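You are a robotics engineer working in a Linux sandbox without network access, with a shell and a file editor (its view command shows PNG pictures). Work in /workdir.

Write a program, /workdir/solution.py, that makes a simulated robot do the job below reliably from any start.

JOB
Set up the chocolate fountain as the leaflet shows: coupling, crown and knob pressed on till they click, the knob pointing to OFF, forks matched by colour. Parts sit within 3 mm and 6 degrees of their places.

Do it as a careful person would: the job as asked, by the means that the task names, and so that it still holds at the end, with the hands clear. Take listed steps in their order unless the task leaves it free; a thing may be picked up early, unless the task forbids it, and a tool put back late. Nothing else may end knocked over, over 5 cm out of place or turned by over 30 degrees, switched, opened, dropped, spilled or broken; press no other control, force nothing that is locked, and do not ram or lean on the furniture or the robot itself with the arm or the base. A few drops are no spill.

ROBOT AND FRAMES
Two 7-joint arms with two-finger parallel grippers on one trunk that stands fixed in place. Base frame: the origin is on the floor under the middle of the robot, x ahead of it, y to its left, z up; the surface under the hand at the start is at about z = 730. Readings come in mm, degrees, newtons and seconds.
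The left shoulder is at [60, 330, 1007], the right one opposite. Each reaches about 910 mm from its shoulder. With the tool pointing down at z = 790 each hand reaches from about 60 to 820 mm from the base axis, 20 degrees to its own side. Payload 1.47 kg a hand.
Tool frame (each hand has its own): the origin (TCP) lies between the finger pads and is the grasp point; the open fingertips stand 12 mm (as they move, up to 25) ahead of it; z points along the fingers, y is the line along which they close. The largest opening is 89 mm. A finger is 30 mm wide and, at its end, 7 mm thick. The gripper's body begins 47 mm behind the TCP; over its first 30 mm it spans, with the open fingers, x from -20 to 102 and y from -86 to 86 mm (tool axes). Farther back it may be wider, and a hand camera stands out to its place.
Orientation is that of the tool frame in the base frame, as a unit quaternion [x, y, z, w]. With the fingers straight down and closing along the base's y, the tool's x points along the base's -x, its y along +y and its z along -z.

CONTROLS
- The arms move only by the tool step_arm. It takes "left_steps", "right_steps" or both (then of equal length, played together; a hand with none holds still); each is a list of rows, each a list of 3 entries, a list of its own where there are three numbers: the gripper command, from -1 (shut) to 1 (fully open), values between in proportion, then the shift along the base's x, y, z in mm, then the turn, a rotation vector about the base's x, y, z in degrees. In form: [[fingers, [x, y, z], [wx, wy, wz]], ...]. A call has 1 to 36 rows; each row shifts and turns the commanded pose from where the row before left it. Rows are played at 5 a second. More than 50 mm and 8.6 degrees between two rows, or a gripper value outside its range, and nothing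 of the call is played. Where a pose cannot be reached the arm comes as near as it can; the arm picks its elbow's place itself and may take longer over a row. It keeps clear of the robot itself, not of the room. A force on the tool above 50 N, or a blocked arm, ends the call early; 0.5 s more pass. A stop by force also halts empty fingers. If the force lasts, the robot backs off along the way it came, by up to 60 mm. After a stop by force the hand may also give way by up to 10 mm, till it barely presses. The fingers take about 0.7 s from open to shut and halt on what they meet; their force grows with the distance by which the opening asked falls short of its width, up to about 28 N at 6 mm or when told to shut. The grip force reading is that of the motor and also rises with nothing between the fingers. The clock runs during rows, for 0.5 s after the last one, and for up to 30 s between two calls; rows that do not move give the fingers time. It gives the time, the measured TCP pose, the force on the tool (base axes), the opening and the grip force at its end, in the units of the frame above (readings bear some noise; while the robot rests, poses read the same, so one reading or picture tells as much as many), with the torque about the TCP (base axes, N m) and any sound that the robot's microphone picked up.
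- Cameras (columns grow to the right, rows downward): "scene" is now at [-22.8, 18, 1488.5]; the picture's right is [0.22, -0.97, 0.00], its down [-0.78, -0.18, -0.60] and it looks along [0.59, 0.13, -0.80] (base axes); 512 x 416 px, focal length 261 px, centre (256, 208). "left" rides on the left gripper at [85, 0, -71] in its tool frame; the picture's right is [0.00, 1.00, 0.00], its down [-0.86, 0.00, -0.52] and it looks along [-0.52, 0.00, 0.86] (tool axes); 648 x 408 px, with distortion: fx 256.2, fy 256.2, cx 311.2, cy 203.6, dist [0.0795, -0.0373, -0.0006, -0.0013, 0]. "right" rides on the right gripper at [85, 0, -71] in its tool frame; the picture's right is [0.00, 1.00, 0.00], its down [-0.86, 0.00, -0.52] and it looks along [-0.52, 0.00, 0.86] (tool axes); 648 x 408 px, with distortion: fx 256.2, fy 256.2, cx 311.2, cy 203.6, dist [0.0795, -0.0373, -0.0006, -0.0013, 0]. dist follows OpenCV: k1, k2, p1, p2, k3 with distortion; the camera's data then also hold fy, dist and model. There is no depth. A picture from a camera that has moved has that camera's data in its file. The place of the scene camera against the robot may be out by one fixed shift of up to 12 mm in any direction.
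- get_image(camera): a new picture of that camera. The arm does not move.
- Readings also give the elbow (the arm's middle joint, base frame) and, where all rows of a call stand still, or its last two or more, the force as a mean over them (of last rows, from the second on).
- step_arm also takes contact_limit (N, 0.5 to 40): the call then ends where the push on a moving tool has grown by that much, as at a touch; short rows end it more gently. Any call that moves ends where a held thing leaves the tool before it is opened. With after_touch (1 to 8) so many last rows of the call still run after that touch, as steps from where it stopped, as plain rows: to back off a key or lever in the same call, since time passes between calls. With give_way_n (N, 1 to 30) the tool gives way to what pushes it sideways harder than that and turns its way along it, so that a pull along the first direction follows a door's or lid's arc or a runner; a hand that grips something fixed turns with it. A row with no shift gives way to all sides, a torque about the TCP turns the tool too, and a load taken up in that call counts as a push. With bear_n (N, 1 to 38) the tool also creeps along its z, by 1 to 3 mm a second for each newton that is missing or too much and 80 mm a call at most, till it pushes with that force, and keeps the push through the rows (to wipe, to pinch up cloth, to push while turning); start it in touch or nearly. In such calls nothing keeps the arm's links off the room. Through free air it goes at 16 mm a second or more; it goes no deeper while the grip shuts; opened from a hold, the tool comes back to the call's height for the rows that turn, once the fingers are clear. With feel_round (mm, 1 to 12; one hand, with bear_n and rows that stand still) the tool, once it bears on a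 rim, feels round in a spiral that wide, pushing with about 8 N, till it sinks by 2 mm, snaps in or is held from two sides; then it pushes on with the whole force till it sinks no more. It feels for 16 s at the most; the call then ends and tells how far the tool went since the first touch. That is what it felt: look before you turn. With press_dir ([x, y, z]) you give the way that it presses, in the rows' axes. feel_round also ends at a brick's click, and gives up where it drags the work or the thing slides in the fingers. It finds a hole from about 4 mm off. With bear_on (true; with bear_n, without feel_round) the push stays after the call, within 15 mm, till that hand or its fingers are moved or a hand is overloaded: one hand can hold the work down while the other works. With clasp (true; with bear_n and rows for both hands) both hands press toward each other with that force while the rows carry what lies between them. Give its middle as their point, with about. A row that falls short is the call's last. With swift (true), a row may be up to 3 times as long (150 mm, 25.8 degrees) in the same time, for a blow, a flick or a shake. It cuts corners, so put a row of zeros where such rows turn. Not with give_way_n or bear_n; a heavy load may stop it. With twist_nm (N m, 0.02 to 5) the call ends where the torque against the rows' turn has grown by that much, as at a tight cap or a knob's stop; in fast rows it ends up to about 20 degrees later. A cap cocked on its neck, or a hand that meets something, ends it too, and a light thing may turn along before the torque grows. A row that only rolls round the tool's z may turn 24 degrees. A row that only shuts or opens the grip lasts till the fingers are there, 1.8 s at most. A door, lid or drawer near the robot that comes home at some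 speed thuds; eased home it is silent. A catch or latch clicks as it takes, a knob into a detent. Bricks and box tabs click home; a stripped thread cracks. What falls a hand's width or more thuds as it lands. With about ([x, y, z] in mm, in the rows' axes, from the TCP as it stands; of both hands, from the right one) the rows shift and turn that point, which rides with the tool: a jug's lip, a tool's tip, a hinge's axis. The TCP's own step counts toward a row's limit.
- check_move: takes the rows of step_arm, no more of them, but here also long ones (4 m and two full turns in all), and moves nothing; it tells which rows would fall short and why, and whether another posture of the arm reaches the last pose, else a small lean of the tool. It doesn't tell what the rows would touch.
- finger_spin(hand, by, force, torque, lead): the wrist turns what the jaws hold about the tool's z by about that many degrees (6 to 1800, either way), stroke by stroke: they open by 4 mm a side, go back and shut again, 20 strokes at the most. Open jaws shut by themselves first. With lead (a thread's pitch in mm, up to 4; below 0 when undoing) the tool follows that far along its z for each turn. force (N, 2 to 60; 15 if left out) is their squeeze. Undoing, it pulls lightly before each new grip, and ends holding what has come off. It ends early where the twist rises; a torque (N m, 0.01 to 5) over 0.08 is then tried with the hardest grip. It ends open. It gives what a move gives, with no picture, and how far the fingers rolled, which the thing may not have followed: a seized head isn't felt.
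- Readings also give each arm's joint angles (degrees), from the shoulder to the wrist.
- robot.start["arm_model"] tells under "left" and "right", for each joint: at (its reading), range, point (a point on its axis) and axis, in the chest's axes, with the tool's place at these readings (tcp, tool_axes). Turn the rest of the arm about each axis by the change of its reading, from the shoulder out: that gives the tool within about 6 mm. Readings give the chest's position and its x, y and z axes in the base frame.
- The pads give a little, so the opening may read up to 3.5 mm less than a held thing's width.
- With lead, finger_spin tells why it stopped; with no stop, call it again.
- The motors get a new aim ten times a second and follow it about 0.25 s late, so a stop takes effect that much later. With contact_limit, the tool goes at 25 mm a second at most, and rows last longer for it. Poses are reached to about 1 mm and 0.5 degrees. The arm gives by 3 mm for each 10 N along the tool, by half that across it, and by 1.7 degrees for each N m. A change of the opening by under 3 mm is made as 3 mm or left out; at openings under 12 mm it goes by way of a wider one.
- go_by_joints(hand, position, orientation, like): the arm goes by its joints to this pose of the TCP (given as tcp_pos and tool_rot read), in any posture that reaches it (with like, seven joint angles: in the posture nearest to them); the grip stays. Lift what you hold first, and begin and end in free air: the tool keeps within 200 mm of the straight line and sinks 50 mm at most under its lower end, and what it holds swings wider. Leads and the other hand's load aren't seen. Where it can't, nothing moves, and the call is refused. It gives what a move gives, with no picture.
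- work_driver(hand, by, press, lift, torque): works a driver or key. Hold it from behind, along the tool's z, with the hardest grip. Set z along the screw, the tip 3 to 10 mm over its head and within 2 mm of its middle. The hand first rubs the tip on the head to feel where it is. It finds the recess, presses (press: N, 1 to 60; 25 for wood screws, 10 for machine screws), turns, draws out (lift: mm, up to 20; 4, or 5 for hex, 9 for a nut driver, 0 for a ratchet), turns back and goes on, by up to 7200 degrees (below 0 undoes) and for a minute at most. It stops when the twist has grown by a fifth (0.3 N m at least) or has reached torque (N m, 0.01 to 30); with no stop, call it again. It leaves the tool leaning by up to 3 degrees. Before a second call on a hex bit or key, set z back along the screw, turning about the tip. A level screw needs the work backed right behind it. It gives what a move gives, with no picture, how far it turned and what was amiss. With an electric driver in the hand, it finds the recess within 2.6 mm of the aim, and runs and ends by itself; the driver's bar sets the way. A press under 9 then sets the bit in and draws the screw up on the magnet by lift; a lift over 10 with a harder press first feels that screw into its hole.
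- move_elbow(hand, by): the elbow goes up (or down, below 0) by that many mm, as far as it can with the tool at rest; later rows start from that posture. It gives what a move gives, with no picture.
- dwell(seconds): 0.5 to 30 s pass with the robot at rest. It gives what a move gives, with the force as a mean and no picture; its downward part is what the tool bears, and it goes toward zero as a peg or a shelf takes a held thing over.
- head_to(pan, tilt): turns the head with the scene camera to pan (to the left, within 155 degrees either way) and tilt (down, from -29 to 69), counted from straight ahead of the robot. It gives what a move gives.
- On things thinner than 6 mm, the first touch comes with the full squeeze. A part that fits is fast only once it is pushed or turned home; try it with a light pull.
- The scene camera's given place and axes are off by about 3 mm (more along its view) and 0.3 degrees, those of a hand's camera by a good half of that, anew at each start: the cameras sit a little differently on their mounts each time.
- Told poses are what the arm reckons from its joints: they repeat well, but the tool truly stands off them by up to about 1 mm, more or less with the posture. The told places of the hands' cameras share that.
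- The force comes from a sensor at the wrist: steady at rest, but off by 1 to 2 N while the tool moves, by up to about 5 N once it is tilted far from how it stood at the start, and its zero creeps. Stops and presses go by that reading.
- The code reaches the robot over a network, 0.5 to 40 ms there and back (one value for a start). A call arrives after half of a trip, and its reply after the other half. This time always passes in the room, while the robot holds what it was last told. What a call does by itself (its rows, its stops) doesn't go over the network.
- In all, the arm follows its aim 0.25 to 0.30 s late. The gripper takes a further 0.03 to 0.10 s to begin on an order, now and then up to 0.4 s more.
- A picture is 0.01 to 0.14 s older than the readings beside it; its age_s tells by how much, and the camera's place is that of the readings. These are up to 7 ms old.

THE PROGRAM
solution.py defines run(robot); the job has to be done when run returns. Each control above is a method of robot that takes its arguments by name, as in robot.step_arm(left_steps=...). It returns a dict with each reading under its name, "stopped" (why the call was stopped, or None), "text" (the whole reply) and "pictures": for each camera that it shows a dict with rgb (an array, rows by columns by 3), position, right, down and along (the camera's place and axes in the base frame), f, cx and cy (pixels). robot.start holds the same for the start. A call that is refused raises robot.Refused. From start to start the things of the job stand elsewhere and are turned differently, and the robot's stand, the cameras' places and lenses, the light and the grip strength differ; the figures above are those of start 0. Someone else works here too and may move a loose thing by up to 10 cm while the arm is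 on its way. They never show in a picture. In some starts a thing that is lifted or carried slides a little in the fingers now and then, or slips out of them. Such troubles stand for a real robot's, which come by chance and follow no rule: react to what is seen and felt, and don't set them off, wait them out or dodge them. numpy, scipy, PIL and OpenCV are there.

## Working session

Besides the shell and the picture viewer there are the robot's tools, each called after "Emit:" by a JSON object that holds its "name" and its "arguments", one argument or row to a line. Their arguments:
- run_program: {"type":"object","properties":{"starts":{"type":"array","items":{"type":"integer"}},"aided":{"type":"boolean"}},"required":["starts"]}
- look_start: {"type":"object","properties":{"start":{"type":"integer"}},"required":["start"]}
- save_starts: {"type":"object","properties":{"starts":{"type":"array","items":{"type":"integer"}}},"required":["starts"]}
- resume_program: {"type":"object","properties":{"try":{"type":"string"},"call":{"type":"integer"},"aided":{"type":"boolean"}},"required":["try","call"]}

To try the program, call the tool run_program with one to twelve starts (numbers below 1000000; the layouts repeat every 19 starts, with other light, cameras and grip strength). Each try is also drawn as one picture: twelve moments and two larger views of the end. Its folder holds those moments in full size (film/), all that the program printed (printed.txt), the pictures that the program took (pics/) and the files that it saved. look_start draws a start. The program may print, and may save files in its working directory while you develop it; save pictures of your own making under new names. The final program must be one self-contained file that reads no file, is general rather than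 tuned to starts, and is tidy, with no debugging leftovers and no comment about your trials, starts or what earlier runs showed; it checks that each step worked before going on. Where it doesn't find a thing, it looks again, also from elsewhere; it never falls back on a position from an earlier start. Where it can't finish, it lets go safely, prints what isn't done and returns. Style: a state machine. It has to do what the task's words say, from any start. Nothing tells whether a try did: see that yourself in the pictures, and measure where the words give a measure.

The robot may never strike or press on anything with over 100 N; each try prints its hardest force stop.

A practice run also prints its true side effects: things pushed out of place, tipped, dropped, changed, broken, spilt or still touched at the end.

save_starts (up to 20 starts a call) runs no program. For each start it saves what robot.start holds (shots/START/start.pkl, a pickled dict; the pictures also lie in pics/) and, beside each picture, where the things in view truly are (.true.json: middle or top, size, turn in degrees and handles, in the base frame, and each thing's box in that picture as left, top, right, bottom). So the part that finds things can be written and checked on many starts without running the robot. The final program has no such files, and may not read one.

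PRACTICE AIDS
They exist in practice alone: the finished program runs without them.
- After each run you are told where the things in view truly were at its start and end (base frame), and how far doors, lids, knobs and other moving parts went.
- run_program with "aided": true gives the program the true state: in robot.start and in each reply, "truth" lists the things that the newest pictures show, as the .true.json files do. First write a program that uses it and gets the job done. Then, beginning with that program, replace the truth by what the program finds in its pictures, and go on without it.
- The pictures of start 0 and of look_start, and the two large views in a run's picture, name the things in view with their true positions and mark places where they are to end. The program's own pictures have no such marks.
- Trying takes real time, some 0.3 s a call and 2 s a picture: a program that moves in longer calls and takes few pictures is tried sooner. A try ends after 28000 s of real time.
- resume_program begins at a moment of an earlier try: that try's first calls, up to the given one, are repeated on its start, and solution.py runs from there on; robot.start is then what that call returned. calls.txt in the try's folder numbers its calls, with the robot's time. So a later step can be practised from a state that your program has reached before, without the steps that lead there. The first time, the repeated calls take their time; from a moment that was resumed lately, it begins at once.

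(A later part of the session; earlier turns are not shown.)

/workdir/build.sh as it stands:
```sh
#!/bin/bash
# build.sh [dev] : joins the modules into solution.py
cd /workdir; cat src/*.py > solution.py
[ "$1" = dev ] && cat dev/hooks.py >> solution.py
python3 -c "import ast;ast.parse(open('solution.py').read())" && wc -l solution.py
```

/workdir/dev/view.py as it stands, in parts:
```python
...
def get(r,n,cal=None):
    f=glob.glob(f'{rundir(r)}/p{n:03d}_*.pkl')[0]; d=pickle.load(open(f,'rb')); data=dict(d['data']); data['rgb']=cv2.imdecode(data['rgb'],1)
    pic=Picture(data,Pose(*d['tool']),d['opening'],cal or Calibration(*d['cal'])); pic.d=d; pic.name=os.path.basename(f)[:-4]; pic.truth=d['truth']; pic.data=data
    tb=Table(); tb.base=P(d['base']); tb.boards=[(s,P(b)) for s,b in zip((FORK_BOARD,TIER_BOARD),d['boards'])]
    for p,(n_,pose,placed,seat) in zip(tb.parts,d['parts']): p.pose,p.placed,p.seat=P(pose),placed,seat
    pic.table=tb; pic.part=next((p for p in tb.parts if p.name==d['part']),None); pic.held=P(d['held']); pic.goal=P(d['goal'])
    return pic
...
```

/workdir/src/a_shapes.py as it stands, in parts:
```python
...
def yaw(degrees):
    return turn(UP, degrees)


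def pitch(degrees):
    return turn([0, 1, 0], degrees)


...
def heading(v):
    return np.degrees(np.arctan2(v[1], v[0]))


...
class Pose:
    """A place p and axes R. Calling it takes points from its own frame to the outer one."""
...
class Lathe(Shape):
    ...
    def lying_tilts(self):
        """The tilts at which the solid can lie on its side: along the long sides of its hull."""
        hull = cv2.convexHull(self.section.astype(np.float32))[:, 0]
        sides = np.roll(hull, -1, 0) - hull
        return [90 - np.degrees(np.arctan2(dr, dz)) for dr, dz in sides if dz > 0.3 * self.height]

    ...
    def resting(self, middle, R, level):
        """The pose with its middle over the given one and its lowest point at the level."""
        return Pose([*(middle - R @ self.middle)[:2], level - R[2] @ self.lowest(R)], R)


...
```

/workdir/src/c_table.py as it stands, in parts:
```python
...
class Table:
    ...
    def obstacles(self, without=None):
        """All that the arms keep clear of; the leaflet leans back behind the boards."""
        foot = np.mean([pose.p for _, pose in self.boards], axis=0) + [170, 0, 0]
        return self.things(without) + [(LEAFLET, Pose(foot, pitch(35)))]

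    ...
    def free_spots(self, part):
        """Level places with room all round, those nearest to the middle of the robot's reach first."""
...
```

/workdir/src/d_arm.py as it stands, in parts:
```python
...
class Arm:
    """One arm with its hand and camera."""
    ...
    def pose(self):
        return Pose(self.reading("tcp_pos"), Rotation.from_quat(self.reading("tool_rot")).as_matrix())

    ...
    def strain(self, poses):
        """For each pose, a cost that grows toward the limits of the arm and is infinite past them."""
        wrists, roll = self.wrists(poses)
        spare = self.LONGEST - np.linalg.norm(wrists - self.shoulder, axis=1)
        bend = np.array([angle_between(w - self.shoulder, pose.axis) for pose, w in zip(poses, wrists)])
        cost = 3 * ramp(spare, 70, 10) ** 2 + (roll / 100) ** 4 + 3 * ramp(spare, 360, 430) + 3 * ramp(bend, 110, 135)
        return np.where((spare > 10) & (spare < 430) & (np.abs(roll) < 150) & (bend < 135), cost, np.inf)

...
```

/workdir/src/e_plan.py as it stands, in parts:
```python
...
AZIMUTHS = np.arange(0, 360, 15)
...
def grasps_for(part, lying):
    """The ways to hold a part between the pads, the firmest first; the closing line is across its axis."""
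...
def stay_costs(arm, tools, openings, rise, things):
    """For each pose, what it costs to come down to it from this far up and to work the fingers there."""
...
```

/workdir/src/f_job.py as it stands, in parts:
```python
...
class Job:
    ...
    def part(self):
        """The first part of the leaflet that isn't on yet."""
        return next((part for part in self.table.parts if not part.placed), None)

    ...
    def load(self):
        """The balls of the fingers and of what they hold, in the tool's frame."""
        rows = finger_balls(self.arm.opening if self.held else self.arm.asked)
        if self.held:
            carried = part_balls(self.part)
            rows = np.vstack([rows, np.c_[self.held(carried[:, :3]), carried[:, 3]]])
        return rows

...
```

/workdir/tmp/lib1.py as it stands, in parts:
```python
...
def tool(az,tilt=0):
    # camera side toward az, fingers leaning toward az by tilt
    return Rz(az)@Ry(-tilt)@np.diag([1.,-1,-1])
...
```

```bash
cd /workdir; cat src/d_arm.py
```

```text
# ---------------------------------------------------------------- the arms

OPEN = 89.0
STILL = (np.zeros(3), np.zeros(3))
CAMERA_DOWN = 31.0               # the lean at which the hand camera looks straight down


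class StepFailed(Exception):
    """A step didn't go as planned; the part has to be found anew."""


def tool_axes(azimuth, lean):
    """Fingers down with the camera toward the azimuth, then leaning that way."""
    return yaw(azimuth) @ pitch(-lean) @ np.diag([1.0, -1.0, -1.0])


def looking_down(place, azimuth):
    R = tool_axes(azimuth, CAMERA_DOWN)
    return Pose(place - R @ CAMERA, R)


def balls(*groups):
    """Rows of x, y, z and radius, mirrored across the tool's y."""
    half = np.vstack([np.c_[centres, np.full(len(centres), radius)] for centres, radius in groups])
    return np.unique(np.vstack([half, half * [1, -1, 1, 1]]) + 0.0, axis=0)


def finger_balls(opening):
    gap, tip = opening / 2, fingertip(opening)
    return balls((corners([-11.5, -4, 4, 11.5], [gap + 3.6], tip - np.array([3.6, 11, 21, 33])), 3.6),
                 (corners([-4, 4], [gap + 7.5], tip - np.array([12, 24, 36])), 5.5),
                 (corners([-8, 8], [gap + 10], [tip - 48]), 9),
                 (corners([0], [0.8 * gap + 30], [tip - 62]), 12), (corners([0], [0.6 * gap + 48], [tip - 77]), 12))


BODY = balls((corners([-10, 10], [0, 19, 38], [-58]), 12), (corners([-9, 9], [0, 32], [-80]), 21),
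             (corners([-8, 8], [25], [-110]), 28), (corners([0], [10], [-145, -185]), 45),
             (corners([0], [0], [-245]), 65), (corners([-42], [6], [-92, -113]), 17),
             (np.array([[92, 0, -82]]), 21), (np.array([[70, 0, -98], [52, 0, -110]]), 11))


def part_balls(part):
    """Balls along a part's axis that wrap it, or rings of small ones if it is wide."""
    shape = part.shape
    if shape.radius > 30:
        rims = shape.rims[0]
        return np.c_[rims, np.full(len(rims), 2.0)][::5]
    levels = np.linspace(0, shape.height, int(shape.height / 12) + 2)
    ring = np.array([yaw(a)[0] for a in range(0, 360, 45)]) * shape.radius
    return np.array([[*point[:2], level, 2.0] for level in levels for point in ring])


def placed_balls(poses, rows):
    centres = np.array([pose(rows[:, :3]) for pose in poses])
    return centres, np.broadcast_to(rows[:, 3], centres.shape[:2])


def clearance(centres, radii, things, floor=TABLE):
    """For each row of balls, the least gap to the floor and the things, up to 30 mm."""
    gaps = np.minimum(centres[..., 2] - radii - floor, 30)
    for shape, pose in things:
        near = np.linalg.norm(centres - pose(shape.middle), axis=-1) < shape.reach + radii + 30
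        if near.any():
            gaps[near] = np.minimum(gaps[near], shape.distance(pose.local(centres[near])) - radii[near])
    return gaps.min(-1)


def between(start, end, shares):
    rotation = Rotation.from_matrix(end.R @ start.R.T).as_rotvec()
    turns = Rotation.from_rotvec(np.outer(shares, rotation)).as_matrix()
    return [Pose(start.p + share * (end.p - start.p), R @ start.R) for share, R in zip(shares, turns)]


def degrees_apart(a, b):
    return np.degrees(np.arccos(np.clip((np.trace(a.R.T @ b.R) - 1) / 2, -1, 1)))


def rows_between(start, end, shares):
    spin = Rotation.from_matrix(end.R @ start.R.T).as_rotvec(degrees=True)
    return [((end.p - start.p) * share, spin * share) for share in shares]


class Arm:
    """One arm with its hand and camera."""

    LONGEST, WRIST_BACK, WRIST_ASIDE = 649.0, 247.0, 76.0
    ELBOW_UP = [0, 0, 0, 110, 0, 70, 0]

    def __init__(self, robot, side):
        self.robot, self.side, self.reply = robot, side, robot.start
        self.shoulder = np.add(robot.start["chest position"], robot.start["arm_model"][side]["point"][0])
        self.home = looking_down(np.array([380, 1.35 * self.shoulder[1], 1160]), 0)
        self.calibration, self.asked, self.heard = Calibration(), OPEN, []

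    def reading(self, name):
        return np.array(self.reply[f"{self.side}_{name}"], float)

    @property
    def pose(self):
        return Pose(self.reading("tcp_pos"), Rotation.from_quat(self.reading("tool_rot")).as_matrix())

    @property
    def opening(self):
        return float(self.reading("opening"))

    @property
    def clicked(self):
        return any("snap" in line or "click" in line for line in self.heard)

    def wrists(self, poses):
        """For each pose of the tool, where the wrist is and how far the last joint is from its middle."""
        toward = np.array([pose.local(self.shoulder) for pose in poses])
        aside = self.WRIST_ASIDE * unit(toward * [1, 1, 0]) - self.WRIST_BACK * UP
        return np.array([pose(w) for pose, w in zip(poses, aside)]), np.degrees(np.arctan2(toward[:, 1], -toward[:, 0]))

    def strain(self, poses):
        """For each pose, a cost that grows toward the limits of the arm and is infinite past them."""
        wrists, roll = self.wrists(poses)
        spare = self.LONGEST - np.linalg.norm(wrists - self.shoulder, axis=1)
        bend = np.array([angle_between(w - self.shoulder, pose.axis) for pose, w in zip(poses, wrists)])
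        cost = 3 * ramp(spare, 70, 10) ** 2 + (roll / 100) ** 4 + 3 * ramp(spare, 360, 430) + 3 * ramp(bend, 110, 135)
        return np.where((spare > 10) & (spare < 430) & (np.abs(roll) < 150) & (bend < 135), cost, np.inf)

    def body_balls(self, poses):
        """The balls of the hand's body and of the forearm."""
        centres, radii = placed_balls(poses, BODY)
        wrists = self.wrists(poses)[0]
        forearm = wrists[:, None] + unit(self.shoulder - wrists)[:, None] * np.array([0, 80, 160])[:, None]
        return np.hstack([centres, forearm]), np.hstack([radii, np.full(forearm.shape[:2], 60.0)])

    def room(self, poses, things, extra):
        """For each pose, the least gap between the things and the arm with some more balls on the tool."""
        return np.minimum(clearance(*self.body_balls(poses), things), clearance(*placed_balls(poses, extra), things))

    def play(self, rows, **options):
        """Plays shifts and turns of the tool; tells whether all of them were played."""
        fingers = self.asked / (OPEN / 2) - 1
        steps = [[fingers, [*map(float, shift)], [*map(float, spin)]] for shift, spin in rows]
        for first in range(0, len(steps), 36):
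            self.reply = self.robot.step_arm(**{f"{self.side}_steps": steps[first:first + 36]}, **options)
            self.heard += [line for line in self.reply["text"].splitlines() if line.startswith("heard")]
            if self.reply["stopped"]:
                return False
        return True

    def grip(self, opening):
        self.asked = opening
        self.play([STILL] * 2)

    def try_move(self, goal, pace=48.0):
        """Goes straight to a pose, easing in and out; tells whether it came to rest there."""
        start = self.pose
        count = int(1.45 * max(np.linalg.norm(goal.p - start.p) / pace, degrees_apart(start, goal) / 8.2)) + 1
        shares = 1 - 0.4 * np.cos(2 * np.pi * (np.arange(count) + 0.5) / count)
        if not self.play([*rows_between(start, goal, shares / shares.sum()), STILL]):
            raise StepFailed(self.reply["stopped"])
        return np.linalg.norm(self.pose.p - goal.p) < 6 and degrees_apart(self.pose, goal) < 3

    def move(self, goal, pace=48.0):
        if not self.try_move(goal, pace):
            raise StepFailed(f"the {self.side} arm fell short of its pose")

    def rise(self, height, pace=48.0):
        if self.pose.p[2] < height - 2:
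            self.try_move(self.pose.shifted(UP * (height - self.pose.p[2])), pace)

    def feel(self, goal, force, pace):
        """Goes slowly toward a pose till the push grows by the force; tells whether it got there."""
        start = self.pose
        count = int(max(np.linalg.norm(goal.p - start.p) / pace, degrees_apart(start, goal) / 2)) + 1
        played = self.play(rows_between(start, goal, [1 / count] * count), contact_limit=force)
        given = self.pose.p - goal.p
        if played and np.linalg.norm(given) > 2:
            self.play([(given / 2, np.zeros(3))] * 2)
        return played and np.linalg.norm(given) <= 2

    def swing(self, goal):
        """Goes by the joints to a pose in free air, into the posture with the elbow up."""
        try:
            self.reply = self.robot.go_by_joints(hand=self.side, position=goal.p.tolist(), like=self.ELBOW_UP,
                                                 orientation=Rotation.from_matrix(goal.R).as_quat().tolist())
        except self.robot.Refused:
            return False
        return not self.reply["stopped"]

    def level_path(self, start, end):
        """The middle pose and the poses of a path on which the last joint turns the way that it can."""
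        options = []
        for about in (0, 180):
            middle = between(start, end, [0.5])[0]
            middle = middle.turned(yaw(about), middle.p)
            path = between(start, middle, np.linspace(0, 1, 12)) + between(middle, end, np.linspace(0, 1, 12))
            options.append((np.abs(self.wrists(path)[1]).max() + about / 18, [middle] if about else [], path))
        return min(options, key=lambda option: option[0])[1:]

    def travel(self, goal, things, extra, pace=48.0):
        """Rises, goes over the things as low as is safe and comes down to a pose."""
        start = self.pose
        ends = self.room([start, goal], things, extra)
        for height in np.arange(max(start.p[2], goal.p[2]), 1200, 15):
            first, last = (pose.shifted(UP * (height - pose.p[2])) for pose in (start, goal))
            vias, path = self.level_path(first, last)
            if self.room(path, things, extra).min() >= (20 if np.linalg.norm(first.p - last.p) > 80 else min(20, ends.min() - 2)):
                break
        self.rise(height, pace)
        if not all(self.try_move(pose, pace) for pose in [*vias, last]):
            self.rise(max(height + 60, 1060), pace)
            self.swing(last.shifted(UP * max(60, 1060 - height)))
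        if np.linalg.norm(self.pose.p - goal.p) > 2:
            if np.linalg.norm((self.pose.p - goal.p)[:2]) > 6:
                raise StepFailed(f"the {self.side} arm fell short of its pose")
            self.move(goal, pace)

    def shot(self):
        return self.robot.get_image(camera=self.side)["pictures"][self.side], self.pose, self.opening

    def look(self):
        return Picture(*self.shot(), self.calibration)
```

```bash
cd /workdir; cat src/e_plan.py
```

```text
# ---------------------------------------------------------------- planning grasps

PLAY = 12.0                      # how much wider than a part the fingers open round it
AZIMUTHS = np.arange(0, 360, 15)


@dataclass
class Grasp:
    tool: Pose                   # in the part's frame
    width: float
    cost: float
    short: float = 0.0           # how far above its place the part has to be let go


@dataclass
class Plan:
    arm: Arm
    grasp: Grasp
    goal: Pose
    cost: float


def pad_cover(tool, width, levels, doubt):
    """How many mm of the part's axis, at these levels, lie well within the pads if it is off by the doubt."""
    x, _, z = np.moveaxis(tool.local(corners([-doubt, doubt], [0], levels).reshape(2, -1, 3)), -1, 0)
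    over = np.abs(np.dstack([x, z - fingertip(width) + 18.5])) - [11, 14.5]
    inside = 4 - np.linalg.norm(np.maximum(over, 0), axis=-1) - np.minimum(over.max(-1), 0)
    return np.clip(inside / 4, 0, 1).sum(1).min()


def pad_corners(R, width):
    """The centres of the fingertips' rounded corners, from the TCP."""
    return corners([-11, 11], [0], [fingertip(width) - 4]) @ R.T


@cache
def grasps_for(part, lying):
    """The ways to hold a part between the pads, the firmest first; the closing line is across its axis."""
    grasps, itself = [], [(part.shape, Pose())]
    for low, high, width in part.bands:
        levels = np.arange(low + 0.5, high)
        for lean in (-60, -50, 50, 55, 60, 70, 80) if lying else (-20, -10, 0, 10, 20, 30, 37, 45, 52):
            R = tool_axes(0, lean)
            ends = pad_corners(R, width)
            past = (np.sign(lean) * ends[:, 0]).max() + 4
            offsets = np.sign(lean) * (np.arange(min(0.85 * width / 2, 16), 4, -2) - past) if lying else np.arange(-24, 24, 1.5)
            for bottom in np.arange(low - 6, high - 5, max((high - low) / 6, 1.5)):
                tools = [Pose([x, 0, bottom + 4 - ends[:, 2].min()], R) for x in offsets]
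                covers = [pad_cover(tool, width, levels, 1 if lying else 2.5) for tool in tools]
                if not tools or max(covers) < 2:
                    continue
                tool = tools[np.argmax(covers - 1e-3 * np.abs(offsets + ends[:, 0].mean()))]
                gaps = [clearance(*placed_balls([tool], rows), itself, -np.inf)[0]
                        for rows in (finger_balls(width + 2), finger_balls(width + PLAY), BODY)]
                if gaps[0] > 0.3 and gaps[1] > 0.8 and gaps[2] > 4:
                    short = max(0.0, 2 - bottom) if lying else 0.0
                    grasps.append(Grasp(tool, width, 12 / max(covers) + ((lean - 28) / 25) ** 2 + short / 4, short))
    return sorted(grasps, key=lambda grasp: grasp.cost)


def way_out(tool):
    """The direction nearest to straight up in which open fingers leave a part."""
    return unit(UP - tool.R[:, 1] * tool.R[2, 1])


def stay_costs(arm, tools, openings, rise, things):
    """For each pose, what it costs to come down to it from this far up and to work the fingers there."""
    costs = arm.strain(tools)
    costs = np.maximum(costs, arm.strain([tool.shifted(UP * rise) for tool in tools]))
    fingers = np.vstack([finger_balls(opening) for opening in openings])
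    for height in (0, 15, 40, 75):
        left = np.flatnonzero(np.isfinite(costs))
        if len(left):
            poses = [tools[k].shifted(way_out(tools[k]) * height) for k in left]
            near, far = clearance(*placed_balls(poses, fingers), things), clearance(*arm.body_balls(poses), things)
            cost = 1.5 * ramp(near, 6, 1) ** 2 + 2 * ramp(far, 25, 4) ** 2
            costs[left] += np.where((near > 1) & (far > 4), cost, np.inf)
    return costs


def best_plan(arms, part, pose, goals, things, rise, most_short=np.inf):
    """The cheapest way to take a part from a pose to one of the goals, or None."""
    lying = pose.tilt > 60
    top = heading(pose.R[2]) + 180 if pose.tilt > 3 else 0
    spins = [Pose(R=yaw(top + a)) for a in AZIMUTHS]
    best = Plan(None, None, None, np.inf)
    for grasp in grasps_for(part, lying):
        if grasp.cost >= best.cost:
            break
        if grasp.short > most_short:
            continue
        openings = (grasp.width, grasp.width + PLAY)
        holds = [spin @ grasp.tool for spin in spins]
        for arm in arms:
            picks = stay_costs(arm, [pose @ hold for hold in holds], openings, 90, things)
            picks += [(pose @ hold).R[2, 1] ** 2 * (12 if lying else 2) for hold in holds]
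            usable = [k for k in np.argsort(picks) if grasp.cost + picks[k] < best.cost]
            pairs = [(k, goal) for k in usable[:24 // len(goals) + 2] for goal in goals]
            if pairs:
                tools = [goal.shifted(UP * grasp.short) @ holds[k] for k, goal in pairs]
                costs = grasp.cost + stay_costs(arm, tools, openings, rise, things)
                costs += [picks[k] + degrees_apart(pose @ holds[k], tool) / 200 + 12 * tool.R[2, 1] ** 2
                          for (k, _), tool in zip(pairs, tools)]
                if costs.min() < best.cost:
                    k, goal = pairs[costs.argmin()]
                    best = Plan(arm, Grasp(holds[k], grasp.width, grasp.cost, grasp.short), goal, costs.min())
    return best if best.arm else None


def relay_plan(arms, part, goals, table):
    """The cheapest way to put a part down so that it can then be taken to one of the goals, or None."""
    things, shape, plans = table.obstacles(part), part.shape, []
    stands = [[np.eye(3)]] * (shape.height < 6 * shape.radius)
    lies = [[yaw(a) @ pitch(shape.lying_tilts[0]) for a in range(0, 360, 45)]] * (part.pose.tilt > 60)
    for spot in table.free_spots(part):
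        for turns in stands + lies:
            for rest in (shape.resting(spot, R, spot[2]) for R in turns):
                first = best_plan(arms, part, part.pose, [rest @ Pose(R=yaw(a)) for a in AZIMUTHS], things, 60, 6)
                second = first and best_plan(arms, part, rest, goals, things, part.travel + 40, part.most_short)
                if second:
                    plans.append((first.cost + second.cost, first))
            if plans:
                return min(plans, key=lambda plan: plan[0])[1]
    return None


def press_plan(arms, part, things):
    """The arm and the pose in which the fingertips just touch a part's top."""
    level, opening = part.press
    options = []
    for lean in (0, 15, 30, 45):
        for azimuth in AZIMUTHS:
            R = tool_axes(azimuth, lean)
            ends = pad_corners(R, opening)
            lowest = ends[ends[:, 2].argmin()] if lean else ends.mean(0)
            options.append((lean, Pose(part.pose(UP * level) + UP * 4 - lowest, R)))
    plans = [(cost + lean / 10, arm, tool) for arm in arms
             for cost, (lean, tool) in zip(stay_costs(arm, [tool for _, tool in options], [opening], 60, things), options)]
    cost, arm, tool = min(plans, key=lambda plan: plan[0])
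    if not np.isfinite(cost):
        raise StepFailed("its top can't be reached")
    return arm, tool
```

```bash
cd /workdir; cat src/f_job.py; cat dev/hooks.py; cat dev/t1.py; cat dev/core.py
```

```text
# ---------------------------------------------------------------- the job

class State(Enum):
    SURVEY = auto()
    SEARCH = auto()
    FIND = auto()
    PICK = auto()
    PUT_DOWN = auto()
    CARRY = auto()
    SEAT = auto()
    PRESS = auto()
    CHECK = auto()
    DONE = auto()


class Job:
    """The state machine. Each state's method does one step, checks it and names the next state."""

    MOST_FAILURES = 4
    OFF = 90                     # where the knob's mark points, from the base's x
    IN_HAND = (3, 0.3, 0.4, 0.5, 1.5, 0.01)
    BASE_SLACK = (4, 4, 1.5, 0.1, 0.1, 2)

    def __init__(self, robot):
        self.arms = [Arm(robot, "left"), Arm(robot, "right")]
        self.table = Table()
        self.arm = self.plan = self.held = self.goal = self.last_seen = None
        self.calibrated, self.failures = False, 0

    @property
    def part(self):
        """The first part of the leaflet that isn't on yet."""
        return next((part for part in self.table.parts if not part.placed), None)

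    def run(self):
        state = State.SURVEY
        while state is not State.DONE:
            try:
                state = getattr(self, state.name.lower())()
            except StepFailed as failure:
                print(f"{self.part.name}: {failure}")
                state = self.recover()
        self.finish()

    # ------------------------------------------------------------ moving about

    def load(self):
        """The balls of the fingers and of what they hold, in the tool's frame."""
        rows = finger_balls(self.arm.opening if self.held else self.arm.asked)
        if self.held:
            carried = part_balls(self.part)
            rows = np.vstack([rows, np.c_[self.held(carried[:, :3]), carried[:, 3]]])
        return rows

    def obstacles(self):
        return self.table.obstacles(self.part if self.held else None)

    def travel(self, goal):
        self.arm.travel(goal, self.obstacles(), self.load(), 32 if self.held else 48)

    def in_the_clear(self, pose, gap):
        """The nearest pose above or short of the given one that is in reach and clear of all things."""
        back = unit((self.arm.shoulder - pose.p) * [1, 1, 0])
        steps = sorted(((up, by) for up in range(0, 200, 15) for by in range(0, 200, 25)), key=lambda s: s[0] + 2 * s[1])
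        poses = [pose.shifted(UP * up + back * by) for up, by in steps]
        good = np.isfinite(self.arm.strain(poses)) & (self.arm.room(poses, self.obstacles(), self.load()) > gap)
        if not good.any():
            raise StepFailed("there is no room for the hand")
        return poses[good.argmax()]

    def use(self, arm):
        """Sends the arm that has worked so far home if it is another one's turn."""
        if self.arm and self.arm is not arm:
            self.travel(self.arm.home)
            self.arm.swing(self.arm.home)
        self.arm = arm

    def nearest_arm(self, place):
        return min(self.arms, key=lambda arm: np.linalg.norm(arm.shoulder - place) - 60 * (arm is self.arm))

    def view(self, place, height, aside):
        """A picture from above a place, some way to its side."""
        azimuth = heading(place - self.arm.shoulder)
        self.arm.asked = OPEN
        self.travel(self.in_the_clear(looking_down(place + yaw(azimuth) @ [10, aside, height], azimuth), 20))
        return self.arm.look()

    def view_of(self, part, aside):
        return self.view(part.pose(part.shape.middle), part.shape.height / 2 + 165, aside)

    def goals(self):
        turns = [self.OFF] if self.part.name == "knob" else AZIMUTHS
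        return [self.table.base @ Pose(self.part.seat, yaw(a)) for a in turns]

    def plan_with(self, arms):
        part = self.part
        return best_plan(arms, part, part.pose, self.goals(), self.table.obstacles(part), part.travel + 40, part.most_short)

    def holds(self):
        return self.held and self.arm.opening > self.plan.grasp.width - 5

    def let_go(self):
        """Opens the fingers and draws them up till they are clear of the part."""
        arm = self.arm
        self.part.pose, self.held = arm.pose @ self.held, None
        arm.grip(self.plan.grasp.width + PLAY)
        top = max(pose(shape.rims[0])[:, 2].max() for shape, pose in self.table.things()
                  if isinstance(shape, Lathe) and np.linalg.norm((pose.p - self.part.pose.p)[:2]) < 30)
        arm.rise(top + 45)

    def over_goal(self, height):
        return (self.table.base @ self.goal).shifted(UP * height) @ self.held.inverse()

    def height_left(self):
        return (self.arm.pose @ self.held).p[2] - (self.table.base @ self.goal).p[2]

    def push(self, home):
        """Pushes harder and harder till the part clicks."""
        for force in (14, 22, 30, 38):
            if not self.arm.clicked:
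                self.arm.feel(home.shifted(-UP * (force / 2 + 4)), force, 1.2)

    def take_aim(self):
        """Measures the part in the fingers and the base in one picture, so that the camera's errors cancel."""
        part, table, picture = self.part, self.table, self.arm.look()
        tool = picture.tool
        pose = fit(part.shape, tool @ self.held, [picture], self.IN_HAND, axes=yaw(heading(tool.R[:, 1]) - 90))
        if part.name == "knob":
            pose = along_mark(part.shape, pose, [picture]) or pose
        self.held = tool.inverse() @ pose
        others = [(part.shape, pose)] + [(other.shape, other.pose) for other in table.parts if other.placed]
        table.base = fit(BASE, table.base, [picture], self.BASE_SLACK, others=others)

    # ------------------------------------------------------------ the states

    def survey(self):
        """Looks over the whole table and finds the base, the boards and the parts not yet known."""
        self.use(None)
        for arm in self.arms:
            arm.grip(OPEN)
            arm.rise(1070)
        for arm in self.arms:
            if not arm.swing(arm.home):
                arm.move(arm.home)
        pictures = []
        for arm, columns in zip(self.arms, ((520, 230), (-330, -60))):
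            shots = []
            for y, rows in zip(columns, ((320, 490, 660), (660, 490, 320))):
                for x in rows:
                    arm.try_move(looking_down(np.array([x, y, 1120.0]), 0))
                    shots.append(arm.shot())
            arm.move(arm.home)
            if not self.calibrated:
                arm.calibration = calibrate([Picture(*shot, Calibration()) for shot in shots])
            pictures += [Picture(*shot, arm.calibration) for shot in shots]
        self.calibrated = True
        if not self.table.find_fixtures(pictures):
            raise StepFailed("the base or a board isn't in sight")
        self.table.find_parts(pictures)
        if not self.part.pose:
            raise StepFailed("it isn't in sight")
        return State.FIND

    def search(self):
        """Looks for a lost part round the place where it was last seen."""
        place = self.last_seen * [1, 1, 0] + UP * TABLE
        self.use(self.nearest_arm(place))
        pictures = [self.view(place, 300, aside) for aside in (-70, 70)]
        rating, pose = self.table.search(self.part, pictures, place, 200)
        self.part.pose = pose if rating > self.table.LIKELY else None
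        return State.FIND if self.part.pose else State.SURVEY

    def find(self):
        """Looks at the next part from close by and plans how to take it."""
        part, table = self.part, self.table
        if not part.pose:
            return State.SURVEY
        self.last_seen = part.pose(part.shape.middle)
        plan = self.plan_with(self.arms)
        self.use(plan.arm if plan else self.nearest_arm(self.last_seen))
        pictures = [self.view_of(part, aside) for aside in (-45, 45)]
        rating, pose = table.match(part, part.pose, pictures, thorough=True)
        if rating < table.SURE:
            rating, pose = max((rating, pose), table.search(part, pictures, self.last_seen, 130), key=lambda match: match[0])
        if rating < table.LIKELY:
            part.pose = None
            raise StepFailed("it isn't where it was")
        part.pose = pose
        if np.linalg.norm(pose(part.shape.middle) - self.last_seen) > 30:
            return State.FIND
        if part.name == "knob":
            part.pose = along_mark(part.shape, pose, pictures) or pose
        self.plan = self.plan_with([self.arm]) or self.plan_with(self.arms)
        self.goal = self.plan and table.base.inverse() @ self.plan.goal
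        self.plan = self.plan or relay_plan(self.arms, part, self.goals(), table)
        if not self.plan:
            raise StepFailed("no grasp leads to its place")
        self.use(self.plan.arm)
        return State.PICK

    def pick(self):
        """Comes down over the part, looks once more, grips it and lifts it."""
        arm, part, grasp = self.arm, self.part, self.plan.grasp
        tool = part.pose @ grasp.tool
        top = part.pose(part.shape.rims[0])[:, 2].max()
        height = max(top + 16 - tool.p[2] - pad_corners(tool.R, grasp.width)[:, 2].min(), 25)
        self.travel(tool.shifted(way_out(tool) * height))
        picture, others = arm.look(), self.table.things(part)
        pose = fit(part.shape, part.pose, [picture], (3, 3, 1, 1, 1, 0.01), others=others, axes=np.eye(3))
        if np.linalg.norm(pose.p - part.pose.p) > 5 or likeness(part, pose, [picture], others) < self.table.LIKELY:
            raise StepFailed("it has moved")
        part.pose, tool, arm.asked = pose, pose @ grasp.tool, grasp.width + PLAY
        arm.move(tool.shifted(way_out(tool) * (height - 6)), pace=2)
        if not arm.feel(tool, 6, 4):
            raise StepFailed("the fingers met something")
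        arm.grip(0)
        if abs(arm.opening + 1 - grasp.width) > 3.5:
            arm.grip(grasp.width + PLAY)
            raise StepFailed("the grip is not as wide as the part")
        self.held = arm.pose.inverse() @ pose
        self.held = self.held.shifted([0, -self.held(part.shape.middle)[1], 0])
        arm.move(arm.pose.shifted(UP * (50 if part.shape is FORK else 28)), pace=12)
        return State.CARRY if self.goal else State.PUT_DOWN

    def put_down(self):
        """Sets the part on a free spot, from where another grasp leads to its place."""
        tool = self.plan.goal @ self.held.inverse()
        self.travel(tool.shifted(UP * 25))
        self.arm.feel(tool.shifted(UP * (self.plan.grasp.short - 3)), 4, 2)
        self.let_go()
        return State.FIND

    def carry(self):
        """Brings the part over its place."""
        part = self.part
        hover = self.over_goal(part.travel + 20)
        short = -unit(hover.R[:, 0] * [1, 1, 0]) * (part.shape.radius + 25)
        self.travel(self.in_the_clear(hover.shifted(short), 15))
        self.take_aim()
        self.travel(self.over_goal(part.travel + 12))
        self.take_aim()
        return State.SEAT

    def seat(self):
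        """Lowers the part onto its seat, presses it home if it clicks, and lets go."""
        arm, part, short = self.arm, self.part, self.plan.grasp.short
        arm.move(self.over_goal(part.travel + 5))
        arm.heard.clear()
        arm.feel(self.over_goal(short - 4 - part.drag / 3), 5 + part.drag, 2)
        if self.height_left() > (part.travel - 3 if part.press else 3.5):
            raise StepFailed("it caught on the way down")
        if part.press and not short:
            self.push(self.over_goal(0))
        self.let_go()
        return State.PRESS if part.press and not arm.clicked else State.CHECK

    def press(self):
        """Pushes the part home with the fingertips."""
        part = self.part
        part.pose = self.table.base @ self.goal
        arm, tool = press_plan([self.arm], part, self.table.obstacles(part))
        arm.grip(part.press[1])
        self.travel(tool.shifted(UP * (part.travel + 5)))
        self.push(tool)
        arm.rise(tool.p[2] + 30)
        return State.CHECK

    def check(self):
        """Looks whether the part sits at its place."""
        part, table = self.part, self.table
        picture = self.view_of(part, 45)
        others = table.things(part)
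        table.base = fit(BASE, table.base, [picture], self.BASE_SLACK,
                         others=[(other.shape, other.pose) for other in table.parts if other.placed or other is part])
        goal = table.base @ self.goal
        pose = fit(part.shape, goal, [picture], (4, 4, 1.5, 3, 3, 0.01), others=others)
        part.pose, part.placed, self.failures = goal, True, 0
        return State.FIND if self.part else State.DONE

    def recover(self):
        """Backs off after a failed step; gives up once one part has failed too often."""
        self.failures += 1
        if self.failures >= self.MOST_FAILURES:
            return State.DONE
        if self.holds():
            self.arm.rise(self.arm.pose.p[2] + self.part.travel + 10, pace=10)
            return State.CARRY if self.goal else State.PUT_DOWN
        if self.held:
            self.last_seen, self.held, self.part.pose = (self.arm.pose @ self.held).p, None, None
        if self.arm:
            self.arm.rise(self.arm.pose.p[2] + 40)
        return State.FIND if self.part.pose else State.SEARCH if self.last_seen is not None else State.SURVEY

    def finish(self):
        if self.held:
            self.let_go()
        self.use(None)
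        left = [part.name for part in self.table.parts if not part.placed]
        print("Not done: " + ", ".join(left) if left else "The fountain is set up.")


def run(robot):
    Job(robot).run()


# ================================================================ DEV HOOKS (not part of the final program)
import pickle as _pk, time as _tm, traceback as _tb
np.set_printoptions(suppress=True, precision=1, linewidth=200)
_D = dict(n=0, job=None, truth=None, t0=_tm.time(), state='')
_NAME={'knob':'control knob','coupling':'drive coupling','basin':'fountain basin','auger':'fountain auger','tower':'fountain tower','crown':'fountain crown','raspberries':'cup of raspberries','marshmallows':'cup of marshmallows'}
def _log(*a): print(*a, flush=True)
class _Spy:
    def __init__(s, r): s._r = r; s.start = r.start; s.Refused = r.Refused; s.time = 0; s.calls = 0
    def __getattr__(s, name):
        f = getattr(s._r, name)
        def call(**k):
            s.calls += 1
            try: rep = f(**k)
            except s._r.Refused as e: _log('   REFUSED', name, e); raise
            if name == 'get_image': _D['truth'] = rep.get('truth'); return rep
            s.time = rep.get('time', s.time)
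            ex = [l for l in rep['text'].split('\n') if not l.startswith(('left_','right_','time','chest','head','left joints','right joints','stops so far','hardest'))]
            h = k.get('hand') or ('left' if 'left_steps' in k else 'right')
            opts = {a: b for a, b in k.items() if 'steps' not in a and a not in ('hand','position','orientation','like')}
            if h + '_tcp_pos' in rep:
                line = f"   #{s.calls} {s.time:.0f}s {name[:4]} {h[0]} {opts or ''} p{np.array(rep[h+'_tcp_pos'])} F{np.array(rep[h+'_wrist_force'])} o{rep[h+'_opening']} j{np.round(rep[h+'_joint angles']).astype(int).tolist()} {[e.replace('the force on the tool changed by as much as was asked; the commanded pose now lies on the row','TOUCH@').split('@')[0][:150] for e in ex] or ''}"
                if ex or opts: _log(line)
                _D['moves'].write(line + '\n'); _D['moves'].flush()
            else: _log('   ', name, rep['text'][:300])
            return rep
        return call
_shot = Arm.shot
def _shot2(self):
    sh = _shot(self); j = _D['job']; _D['n'] += 1
    d = dict(sh[0]); d['rgb'] = cv2.imencode('.png', d['rgb'])[1]
    _pk.dump(dict(data=d, tool=(sh[1].p, sh[1].R), opening=sh[2], cal=(self.calibration.shift, self.calibration.warmth), side=self.side, truth=_D['truth'],
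                  base=j.table.base and (j.table.base.p, j.table.base.R), boards=[(p.p, p.R) for _, p in j.table.boards], held=j.held and (j.held.p, j.held.R), goal=j.goal and (j.goal.p, j.goal.R),
                  parts=[(p.name, p.pose and (p.pose.p, p.pose.R), p.placed, p.seat) for p in j.table.parts], part=j.part and j.part.name),
             open(f"p{_D['n']:03d}_{(j.part.name if j.part else 'end').replace(' ','')[:6]}_{_D['state']}.pkl", 'wb'))
    return sh
Arm.shot = _shot2
def _err(part, pose):
    if pose is None: return 'None'
    c = pose(part.shape.middle); o = f'{c} t{pose.tilt:.1f}'
    T = [t for t in _D['truth'] or [] if t['name'] == _NAME.get(part.name, 'fondue fork' if 'fork' in part.name else part.name)]
    if T:
        t = min(T, key=lambda t: np.linalg.norm(c - t['centre'])); o += f" err{c - t['centre']} tt{t['tilt']}"
    return o
def _berr(b):
    T = [t for t in _D['truth'] or [] if t['name'] == 'fountain base']
    return f'base{b.p} {heading(b.R[:,0]):.1f}' + (f" err{(b(BASE.middle)-T[0]['centre'])[:2]}" if T else '')
def _wrap(name):
    f = getattr(Job, name)
    def g(self, *a, **k):
        part = self.part
        if name in [s.name.lower() for s in State]:
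            _D['state'] = name
            _log(f"{name.upper()} {part and part.name} [#{_D['spy'].calls} p{_D['n']} {_D['spy'].time:.0f}s real {_tm.time()-_D['t0']:.0f}s]")
        r = f(self, *a, **k)
        if name == 'survey':
            _log('  ', _berr(self.table.base), [p.p[:2] for _, p in self.table.boards], [a.calibration for a in self.arms])
            _log('  ', '; '.join(f'{p.name} {p.pose(p.shape.middle).round().astype(int)} t{p.pose.tilt:.0f}' if p.pose else p.name + ' NONE' for p in self.table.parts if not p.placed))
        if name == 'search': _log('  ', _err(part, part.pose))
        if name == 'find' and r is State.PICK:
            pl = self.plan; a, b = part.pose @ pl.grasp.tool, pl.goal @ pl.grasp.tool
            _log('  ', _err(part, part.pose), f'plan {pl.arm.side} c{pl.cost:.1f} lean{np.degrees(np.arcsin(pl.grasp.tool.R[2,0])):.0f} az{heading(a.R[:,0]):.0f}>{heading(b.R[:,0]):.0f} short{pl.grasp.short:.1f}' + ('' if self.goal else f' RELAY to {pl.goal.p} t{pl.goal.tilt:.0f}'))
        if name == 'pick' and self.held: _log('  ', _err(part, part.pose), 'open', self.arm.opening, 'held', self.held(part.shape.middle), self.held.axis * 57.3)
        if name == 'take_aim': _log('   aim held', self.held(part.shape.middle), self.held.axis * 57.3, _err(part, self.arm.pose @ self.held), _berr(self.table.base))
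        if name == 'height_left': _log(f'   left {r:.1f}')
        if name == 'check':
            T = _D['truth'] or []; b = self.table.base
            _log('   goal', _err(part, b @ self.goal), 'clicked', self.arm.clicked, [(t['foot_top_z'], t['yaw']) for t in T if t['name'] == _NAME.get(part.name, part.name)])
        return r
    setattr(Job, name, g)
for _n in [s.name.lower() for s in State if s is not State.DONE] + ['take_aim', 'height_left']: _wrap(_n)
_match = Table.match
def _match2(self, part, guess, pictures, thorough=False):
    r = _match(self, part, guess, pictures, thorough)
    if thorough: _log(f'   match {part.name} {r[0]:.2f}')
    return r
Table.match = _match2
def run(robot):
    _D['moves'] = open('moves.txt', 'w'); _D['spy'] = spy = _Spy(robot); _D['job'] = job = Job(spy)
    try: job.run()
    except Exception: _log(_tb.format_exc())
    _log(f"END robot {spy.time:.0f}s real {_tm.time()-_D['t0']:.0f}s calls {spy.calls} pics {_D['n']}")
from view import *
class R0:
    def __init__(s,k): s.start=pickle.load(open(f'../shots/{k}/start.pkl','rb'))
pic=get('9_2',19); tb=pic.table; rb=R0(2); arms=[Arm(rb,'left'),Arm(rb,'right')]
tb.wood=(tb.grid[...,0]>380)&(tb.grid[...,1]>-500)&(tb.grid[...,1]<720)
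for k,c,angs in ((4,[820,-330,0],(0,60,120,180,240,300)),(1,[420,-120,0],(0,150,180,210))):
  p=tb.parts[k]
  for a in angs:
    p.pose=p.shape.resting(np.array(c,float),yaw(a)@pitch(p.shape.lying_tilts[0]),730); goals=[tb.base@Pose(p.seat,yaw(x)) for x in AZIMUTHS]
    t=time.time(); pl=best_plan(arms,p,p.pose,goals,tb.obstacles(p),p.travel+40,p.most_short); t1=time.time(); d='direct'
    if not pl: pl=relay_plan(arms,p,goals,tb); d='relay'
    print(p.name,a,d,pl and (pl.arm.side,round(pl.cost,1),round(np.degrees(np.arcsin(pl.grasp.tool.R[2,0]))),pl.goal.p,round(pl.goal.tilt)),round(t1-t,1),round(time.time()-t1,1))
print([(p.name,np.round(p.shape.lying_tilts)) for p in tb.parts])
# loads the source modules into one namespace, plus dev helpers
import os,pickle,sys,glob,json,time
_d=os.path.dirname(os.path.abspath(__file__))
for _f in sorted(glob.glob(_d+'/../src/*.py')): exec(compile(open(_f).read(),_f,'exec'))
sys.path.insert(0,_d+'/../tmp'); from mont import mont
np.set_printoptions(suppress=True,precision=2,linewidth=170)
def load(f,cal=None):
    p=pickle.load(open(f,'rb')); h=p['cam']; r=p['read']
    pic=Picture(p,Pose(r[h+'_tcp_pos'],Rotation.from_quat(r[h+'_tool_rot']).as_matrix()),r[h+'_opening'],cal or Calibration())
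    pic.truth=p.get('truth'); pic.name=f; pic.hand=h; pic.read=r
    return pic
def survey_dir(s): return f'{_d}/../runs/00{6 if s<12 else 7}_start{s}'
def overlay(pic,items,box=None,sc=3,others=(),label=None,gamma=.7):
    uvs=[pic.outline(s,p,others)[1] for s,p in items]; uv=np.vstack(uvs) if uvs else np.zeros((0,2))
    if box is None:
        c=pic.project(items[0][1](items[0][0].middle)); r=items[0][0].reach*256/np.linalg.norm(pic.eye-items[0][1].p)*1.25+6
        box=(c[0]-r,c[1]-r,c[0]+r,c[1]+r); sc=sc*100/r/2
    x0,y0,x1,y1=box
    M=np.array([[sc,0,-x0*sc],[0,sc,-y0*sc]],float)
    im=cv2.warpAffine(pic.rgb[:,:,::-1],M,(int(round((x1-x0)*sc)),int(round((y1-y0)*sc))),flags=cv2.INTER_CUBIC)
    im=np.ascontiguousarray((255*(np.clip(im,0,255)/255.)**gamma).astype(np.uint8))
    for k,uv in enumerate(uvs):
      for u in uv: cv2.circle(im,(int((u[0]-x0)*sc*8),int((u[1]-y0)*sc*8)),7,[(255,0,255),(0,255,0),(255,255,0)][k%3],-1,cv2.LINE_AA,3)
    if label: cv2.putText(im,label,(3,14),0,.45,(0,255,255),1)
    return im
```

```bash
cd /workdir; cat dev/view.py; ls runs; python3 - <<'E'
import re
s=open('src/e_plan.py').read()
s=s.replace("""    stands = [[np.eye(3)]] * (shape.height < 6 * shape.radius)
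    lies = [[yaw(a) @ pitch(shape.lying_tilts[0]) for a in range(0, 360, 45)]] * (part.pose.tilt > 60)
""","""    stands = [[np.eye(3)]] if shape.height < 6 * shape.radius else []
    lies = [[yaw(a) @ pitch(shape.lying_tilts[0]) for a in range(0, 360, 45)]] if part.pose.tilt > 60 else []
""")
open('src/e_plan.py','w').write(s)
E
cd dev; OMP_NUM_THREADS=1 timeout 550 python3 -u t1.py
```

```text
from core import *
NAME={'knob':'control knob','coupling':'drive coupling','basin':'fountain basin','auger':'fountain auger','tower':'fountain tower','crown':'fountain crown','raspberries':'cup of raspberries','marshmallows':'cup of marshmallows'}
def P(x): return x and Pose(*x)
def rundir(r):
    return r if os.path.isdir(r) else sorted(glob.glob(f'/workdir/runs/{int(r.split("_")[0]):03d}_start{r.split("_")[1] if "_" in r else "*"}'))[0]
def get(r,n,cal=None):
    f=glob.glob(f'{rundir(r)}/p{n:03d}_*.pkl')[0]; d=pickle.load(open(f,'rb')); data=dict(d['data']); data['rgb']=cv2.imdecode(data['rgb'],1)
    pic=Picture(data,Pose(*d['tool']),d['opening'],cal or Calibration(*d['cal'])); pic.d=d; pic.name=os.path.basename(f)[:-4]; pic.truth=d['truth']; pic.data=data
    tb=Table(); tb.base=P(d['base']); tb.boards=[(s,P(b)) for s,b in zip((FORK_BOARD,TIER_BOARD),d['boards'])]
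    for p,(n_,pose,placed,seat) in zip(tb.parts,d['parts']): p.pose,p.placed,p.seat=P(pose),placed,seat
    pic.table=tb; pic.part=next((p for p in tb.parts if p.name==d['part']),None); pic.held=P(d['held']); pic.goal=P(d['goal'])
    return pic
def true_for(pic,part,near=None):
    T=[t for t in pic.truth or [] if t['name']==NAME.get(part.name,'fondue fork' if 'fork' in part.name else part.name)]
    return min(T,key=lambda t:np.linalg.norm(np.array(t['centre'])-(near if near is not None else 0)),default=None)
if __name__=='__main__':
    # view.py run mode cols n n n ...   mode: f(ull) p(lain full) c(rop with overlay) r(aw crop)
    r,mode,cols=sys.argv[1],sys.argv[2],int(sys.argv[3]); ims=[]
    for n in sys.argv[4:]:
        rr=r
        if ':' in n: rr,n=n.split(':')
        pic=get(rr,int(n)); part=pic.part; items=[]
        pose=pic.tool@pic.held if pic.held else part and part.pose
        if pose: items.append((part.shape,pose))
        if mode in 'fp':
            if pic.table.base: items.append((BASE,pic.table.base))
            ims.append(overlay(pic,items if mode=='f' else [],(0,0,648,408),1 if cols<3 else .7,label=pic.name))
        else:
            c=pic.project(pose(part.shape.middle)); rad=min(part.shape.reach*256/np.linalg.norm(pic.eye-pose(part.shape.middle))*1.3+14,200)
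            ims.append(overlay(pic,items if mode=='c' else [],(c[0]-rad,c[1]-rad,c[0]+rad,c[1]+rad),160/rad,label=pic.name))
    mont(ims,'/workdir/tmp/a.png',cols,1)
002_start0
003_start19
004_start19
005_start19
006_start0
006_start1
006_start10
006_start11
006_start2
006_start3
006_start4
006_start5
006_start6
006_start7
006_start8
006_start9
007_start12
007_start13
007_start14
007_start15
007_start16
007_start17
007_start18
008_start0
009_start0
009_start1
009_start2
010_start0
011_start0
tower 0 relay None 0.3 8.2
tower 60 direct ('right', np.float64(11.3), 80, array([642.45, 120.45, 793.05]), 0) 0.2 0.0
tower 120 direct ('right', np.float64(4.6), 55, array([642.45, 120.45, 793.05]), 0) 0.3 0.0
tower 180 direct ('right', np.float64(13.8), -50, array([642.45, 120.45, 793.05]), 0) 0.4 0.0
tower 240 direct ('right', np.float64(4.1), 50, array([642.45, 120.45, 793.05]), 0) 0.3 0.0
tower 300 direct ('right', np.float64(11.4), 80, array([642.45, 120.45, 793.05]), 0) 0.2 0.0
coupling 0 direct ('left', np.float64(11.1), 80, array([642.45, 120.45, 788.55]), 0) 0.2 0.0
coupling 150 relay None 0.1 4.8
coupling 180 direct ('left', np.float64(10.1), 55, array([642.45, 120.45, 788.55]), 0) 0.3 0.0
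coupling 210 direct ('left', np.float64(10.7), 55, array([642.45, 120.45, 788.55]), 0) 0.1 0.0
[('knob', array([90.], dtype=float32)), ('coupling', array([ 90., 116.], dtype=float32)), ('basin', array([34., 90.], dtype=float32)), ('auger', array([90.], dtype=float32)), ('tower', array([90., 96.], dtype=float32)), ('large tier', array([143.], dtype=float32)), ('middle tier', array([136.], dtype=float32)), ('small tier', array([126., 127.], dtype=float32)), ('crown', array([75., 90.], dtype=float32)), ('raspberries', array([83.], dtype=float32)), ('marshmallows', array([83.], dtype=float32)), ('green fork', array([87., 90.], dtype=float32)), ('blue fork', array([87., 90.], dtype=float32)), ('yellow fork', array([87., 90.], dtype=float32)), ('red fork', array([87., 90.], dtype=float32))]
```

```bash
cd /workdir/dev; cat > t1.py <<'E'
from view import *
class R0:
    def __init__(s,k): s.start=pickle.load(open(f'../shots/{k}/start.pkl','rb'))
pic=get('9_2',19); tb=pic.table; rb=R0(2); arms=[Arm(rb,'left'),Arm(rb,'right')]
tb.wood=(tb.grid[...,0]>200)&(tb.grid[...,1]>-500)&(tb.grid[...,1]<720)
print(tb.base.p,heading(tb.base.R[:,0]),[b.p for _,b in tb.boards],[(p.name,p.pose and p.pose.p.round()) for p in tb.parts])
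for k,c,angs in ((4,[820,-330,0],(0,)),(1,[420,-120,0],(150,))):
  p=tb.parts[k]
  for a in angs:
    p.pose=p.shape.resting(np.array(c,float),yaw(a)@pitch(p.shape.lying_tilts[0]),730); goals=[tb.base@Pose(p.seat,yaw(x)) for x in AZIMUTHS]
    print(tb.free_spots(p))
    things=tb.obstacles(p)
    print(len(grasps_for(p,True)))
    for g in grasps_for(p,True)[:40:4]:
        top = heading(p.pose.R[2]) + 180
        holds=[Pose(R=yaw(top+a))@g.tool for a in AZIMUTHS]
        print(round(np.degrees(np.arcsin(g.tool.R[2,0]))),g.short,round(g.cost,1),[stay_costs(arm,[p.pose@h for h in holds],(g.width,g.width+12),90,things).min() for arm in arms],[arm.strain([p.pose@h for h in holds]).min() for arm in arms])
E
OMP_NUM_THREADS=1 timeout 550 python3 -u t1.py
```

```text
[642.39 120.43 728.55] 4.232925173017069 [array([601.77, 421.49, 729.15]), array([ 589.52, -192.85,  729.41])] [('knob', array([550., 114., 750.])), ('coupling', array([428.,  18., 740.])), ('basin', array([612., 392., 740.])), ('auger', array([ 591., -288.,  740.])), ('tower', array([ 792., -304.,  730.])), ('large tier', array([ 674., -137.,  740.])), ('middle tier', array([ 541., -129.,  740.])), ('small tier', array([ 430., -325.,  735.])), ('crown', array([ 578., -213.,  740.])), ('raspberries', array([550., 583., 729.])), ('marshmallows', array([438., 314., 737.])), ('green fork', array([732., 337., 740.])), ('blue fork', array([732., 452., 740.])), ('yellow fork', array([730., 506., 740.])), ('red fork', array([732., 394., 740.]))]
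[[ 348. -174.  730.]
 [ 330.  -84.  730.]
 [ 294. -246.  730.]
 [ 294.    6.  730.]]
63
50 0.0 1.4 [np.float64(inf), np.float64(inf)] [np.float64(inf), np.float64(inf)]
55 0.0 1.9 [np.float64(inf), np.float64(inf)] [np.float64(inf), np.float64(inf)]
60 0.0 2.2 [np.float64(inf), np.float64(inf)] [np.float64(inf), np.float64(inf)]
60 0.0 2.4 [np.float64(inf), np.float64(inf)] [np.float64(inf), np.float64(inf)]
50 0.0 2.7 [np.float64(inf), np.float64(inf)] [np.float64(inf), np.float64(inf)]
60 0.0 3.1 [np.float64(inf), np.float64(inf)] [np.float64(inf), np.float64(inf)]
70 0.0 3.7 [np.float64(inf), np.float64(inf)] [np.float64(inf), np.float64(inf)]
70 0.0 4.2 [np.float64(inf), np.float64(inf)] [np.float64(inf), np.float64(inf)]
80 0.0 5.0 [np.float64(inf), np.float64(inf)] [np.float64(inf), np.float64(inf)]
80 0.0 5.2 [np.float64(inf), np.float64(inf)] [np.float64(inf), np.float64(inf)]
[[ 438.  -30.  730.]
 [ 402. -120.  730.]
 [ 348.  -48.  730.]
 [ 438.   60.  730.]]
27
50 8.0 4.5 [np.float64(inf), np.float64(inf)] [np.float64(3.4857722631171346), np.float64(0.6296182768195392)]
60 8.0 5.2 [np.float64(inf), np.float64(inf)] [np.float64(4.101295325731771), np.float64(0.8945038654195946)]
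70 5.666666666666666 5.5 [np.float64(inf), np.float64(inf)] [np.float64(4.494623864606554), np.float64(1.2650930754174674)]
80 3.333333333333333 6.1 [np.float64(inf), np.float64(inf)] [np.float64(4.687312400539122), np.float64(1.6134525784623286)]
70 0.0 6.7 [np.float64(inf), np.float64(inf)] [np.float64(4.4501509686504646), np.float64(1.2182161008742027)]
80 0.0 7.6 [np.float64(inf), np.float64(inf)] [np.float64(4.628209473170655), np.float64(1.5515248979104848)]
-60 8.0 15.9 [np.float64(inf), np.float64(inf)] [np.float64(3.239193007215041e-05), np.float64(0.24421744857878003)]
```

```bash
cd /workdir; python3 - <<'E'
s=open('dev/hooks.py').read()
s=s.replace("def _log(*a): print(*a, flush=True)\n","""_LOG = open('log.txt', 'w')
_print = print
def _log(*a): _print(*a, file=_LOG, flush=True)
def print(*a): _log('>>>', *a); _print(*a, flush=True)
""")
s=s.replace("    except Exception: _log(_tb.format_exc())","    except Exception: print(_tb.format_exc()[-700:])")
s=s.replace('    _log(f"END robot','    print(f"END robot')
open('dev/hooks.py','w').write(s)
E
./build.sh dev
```

```text
1662 solution.py
```

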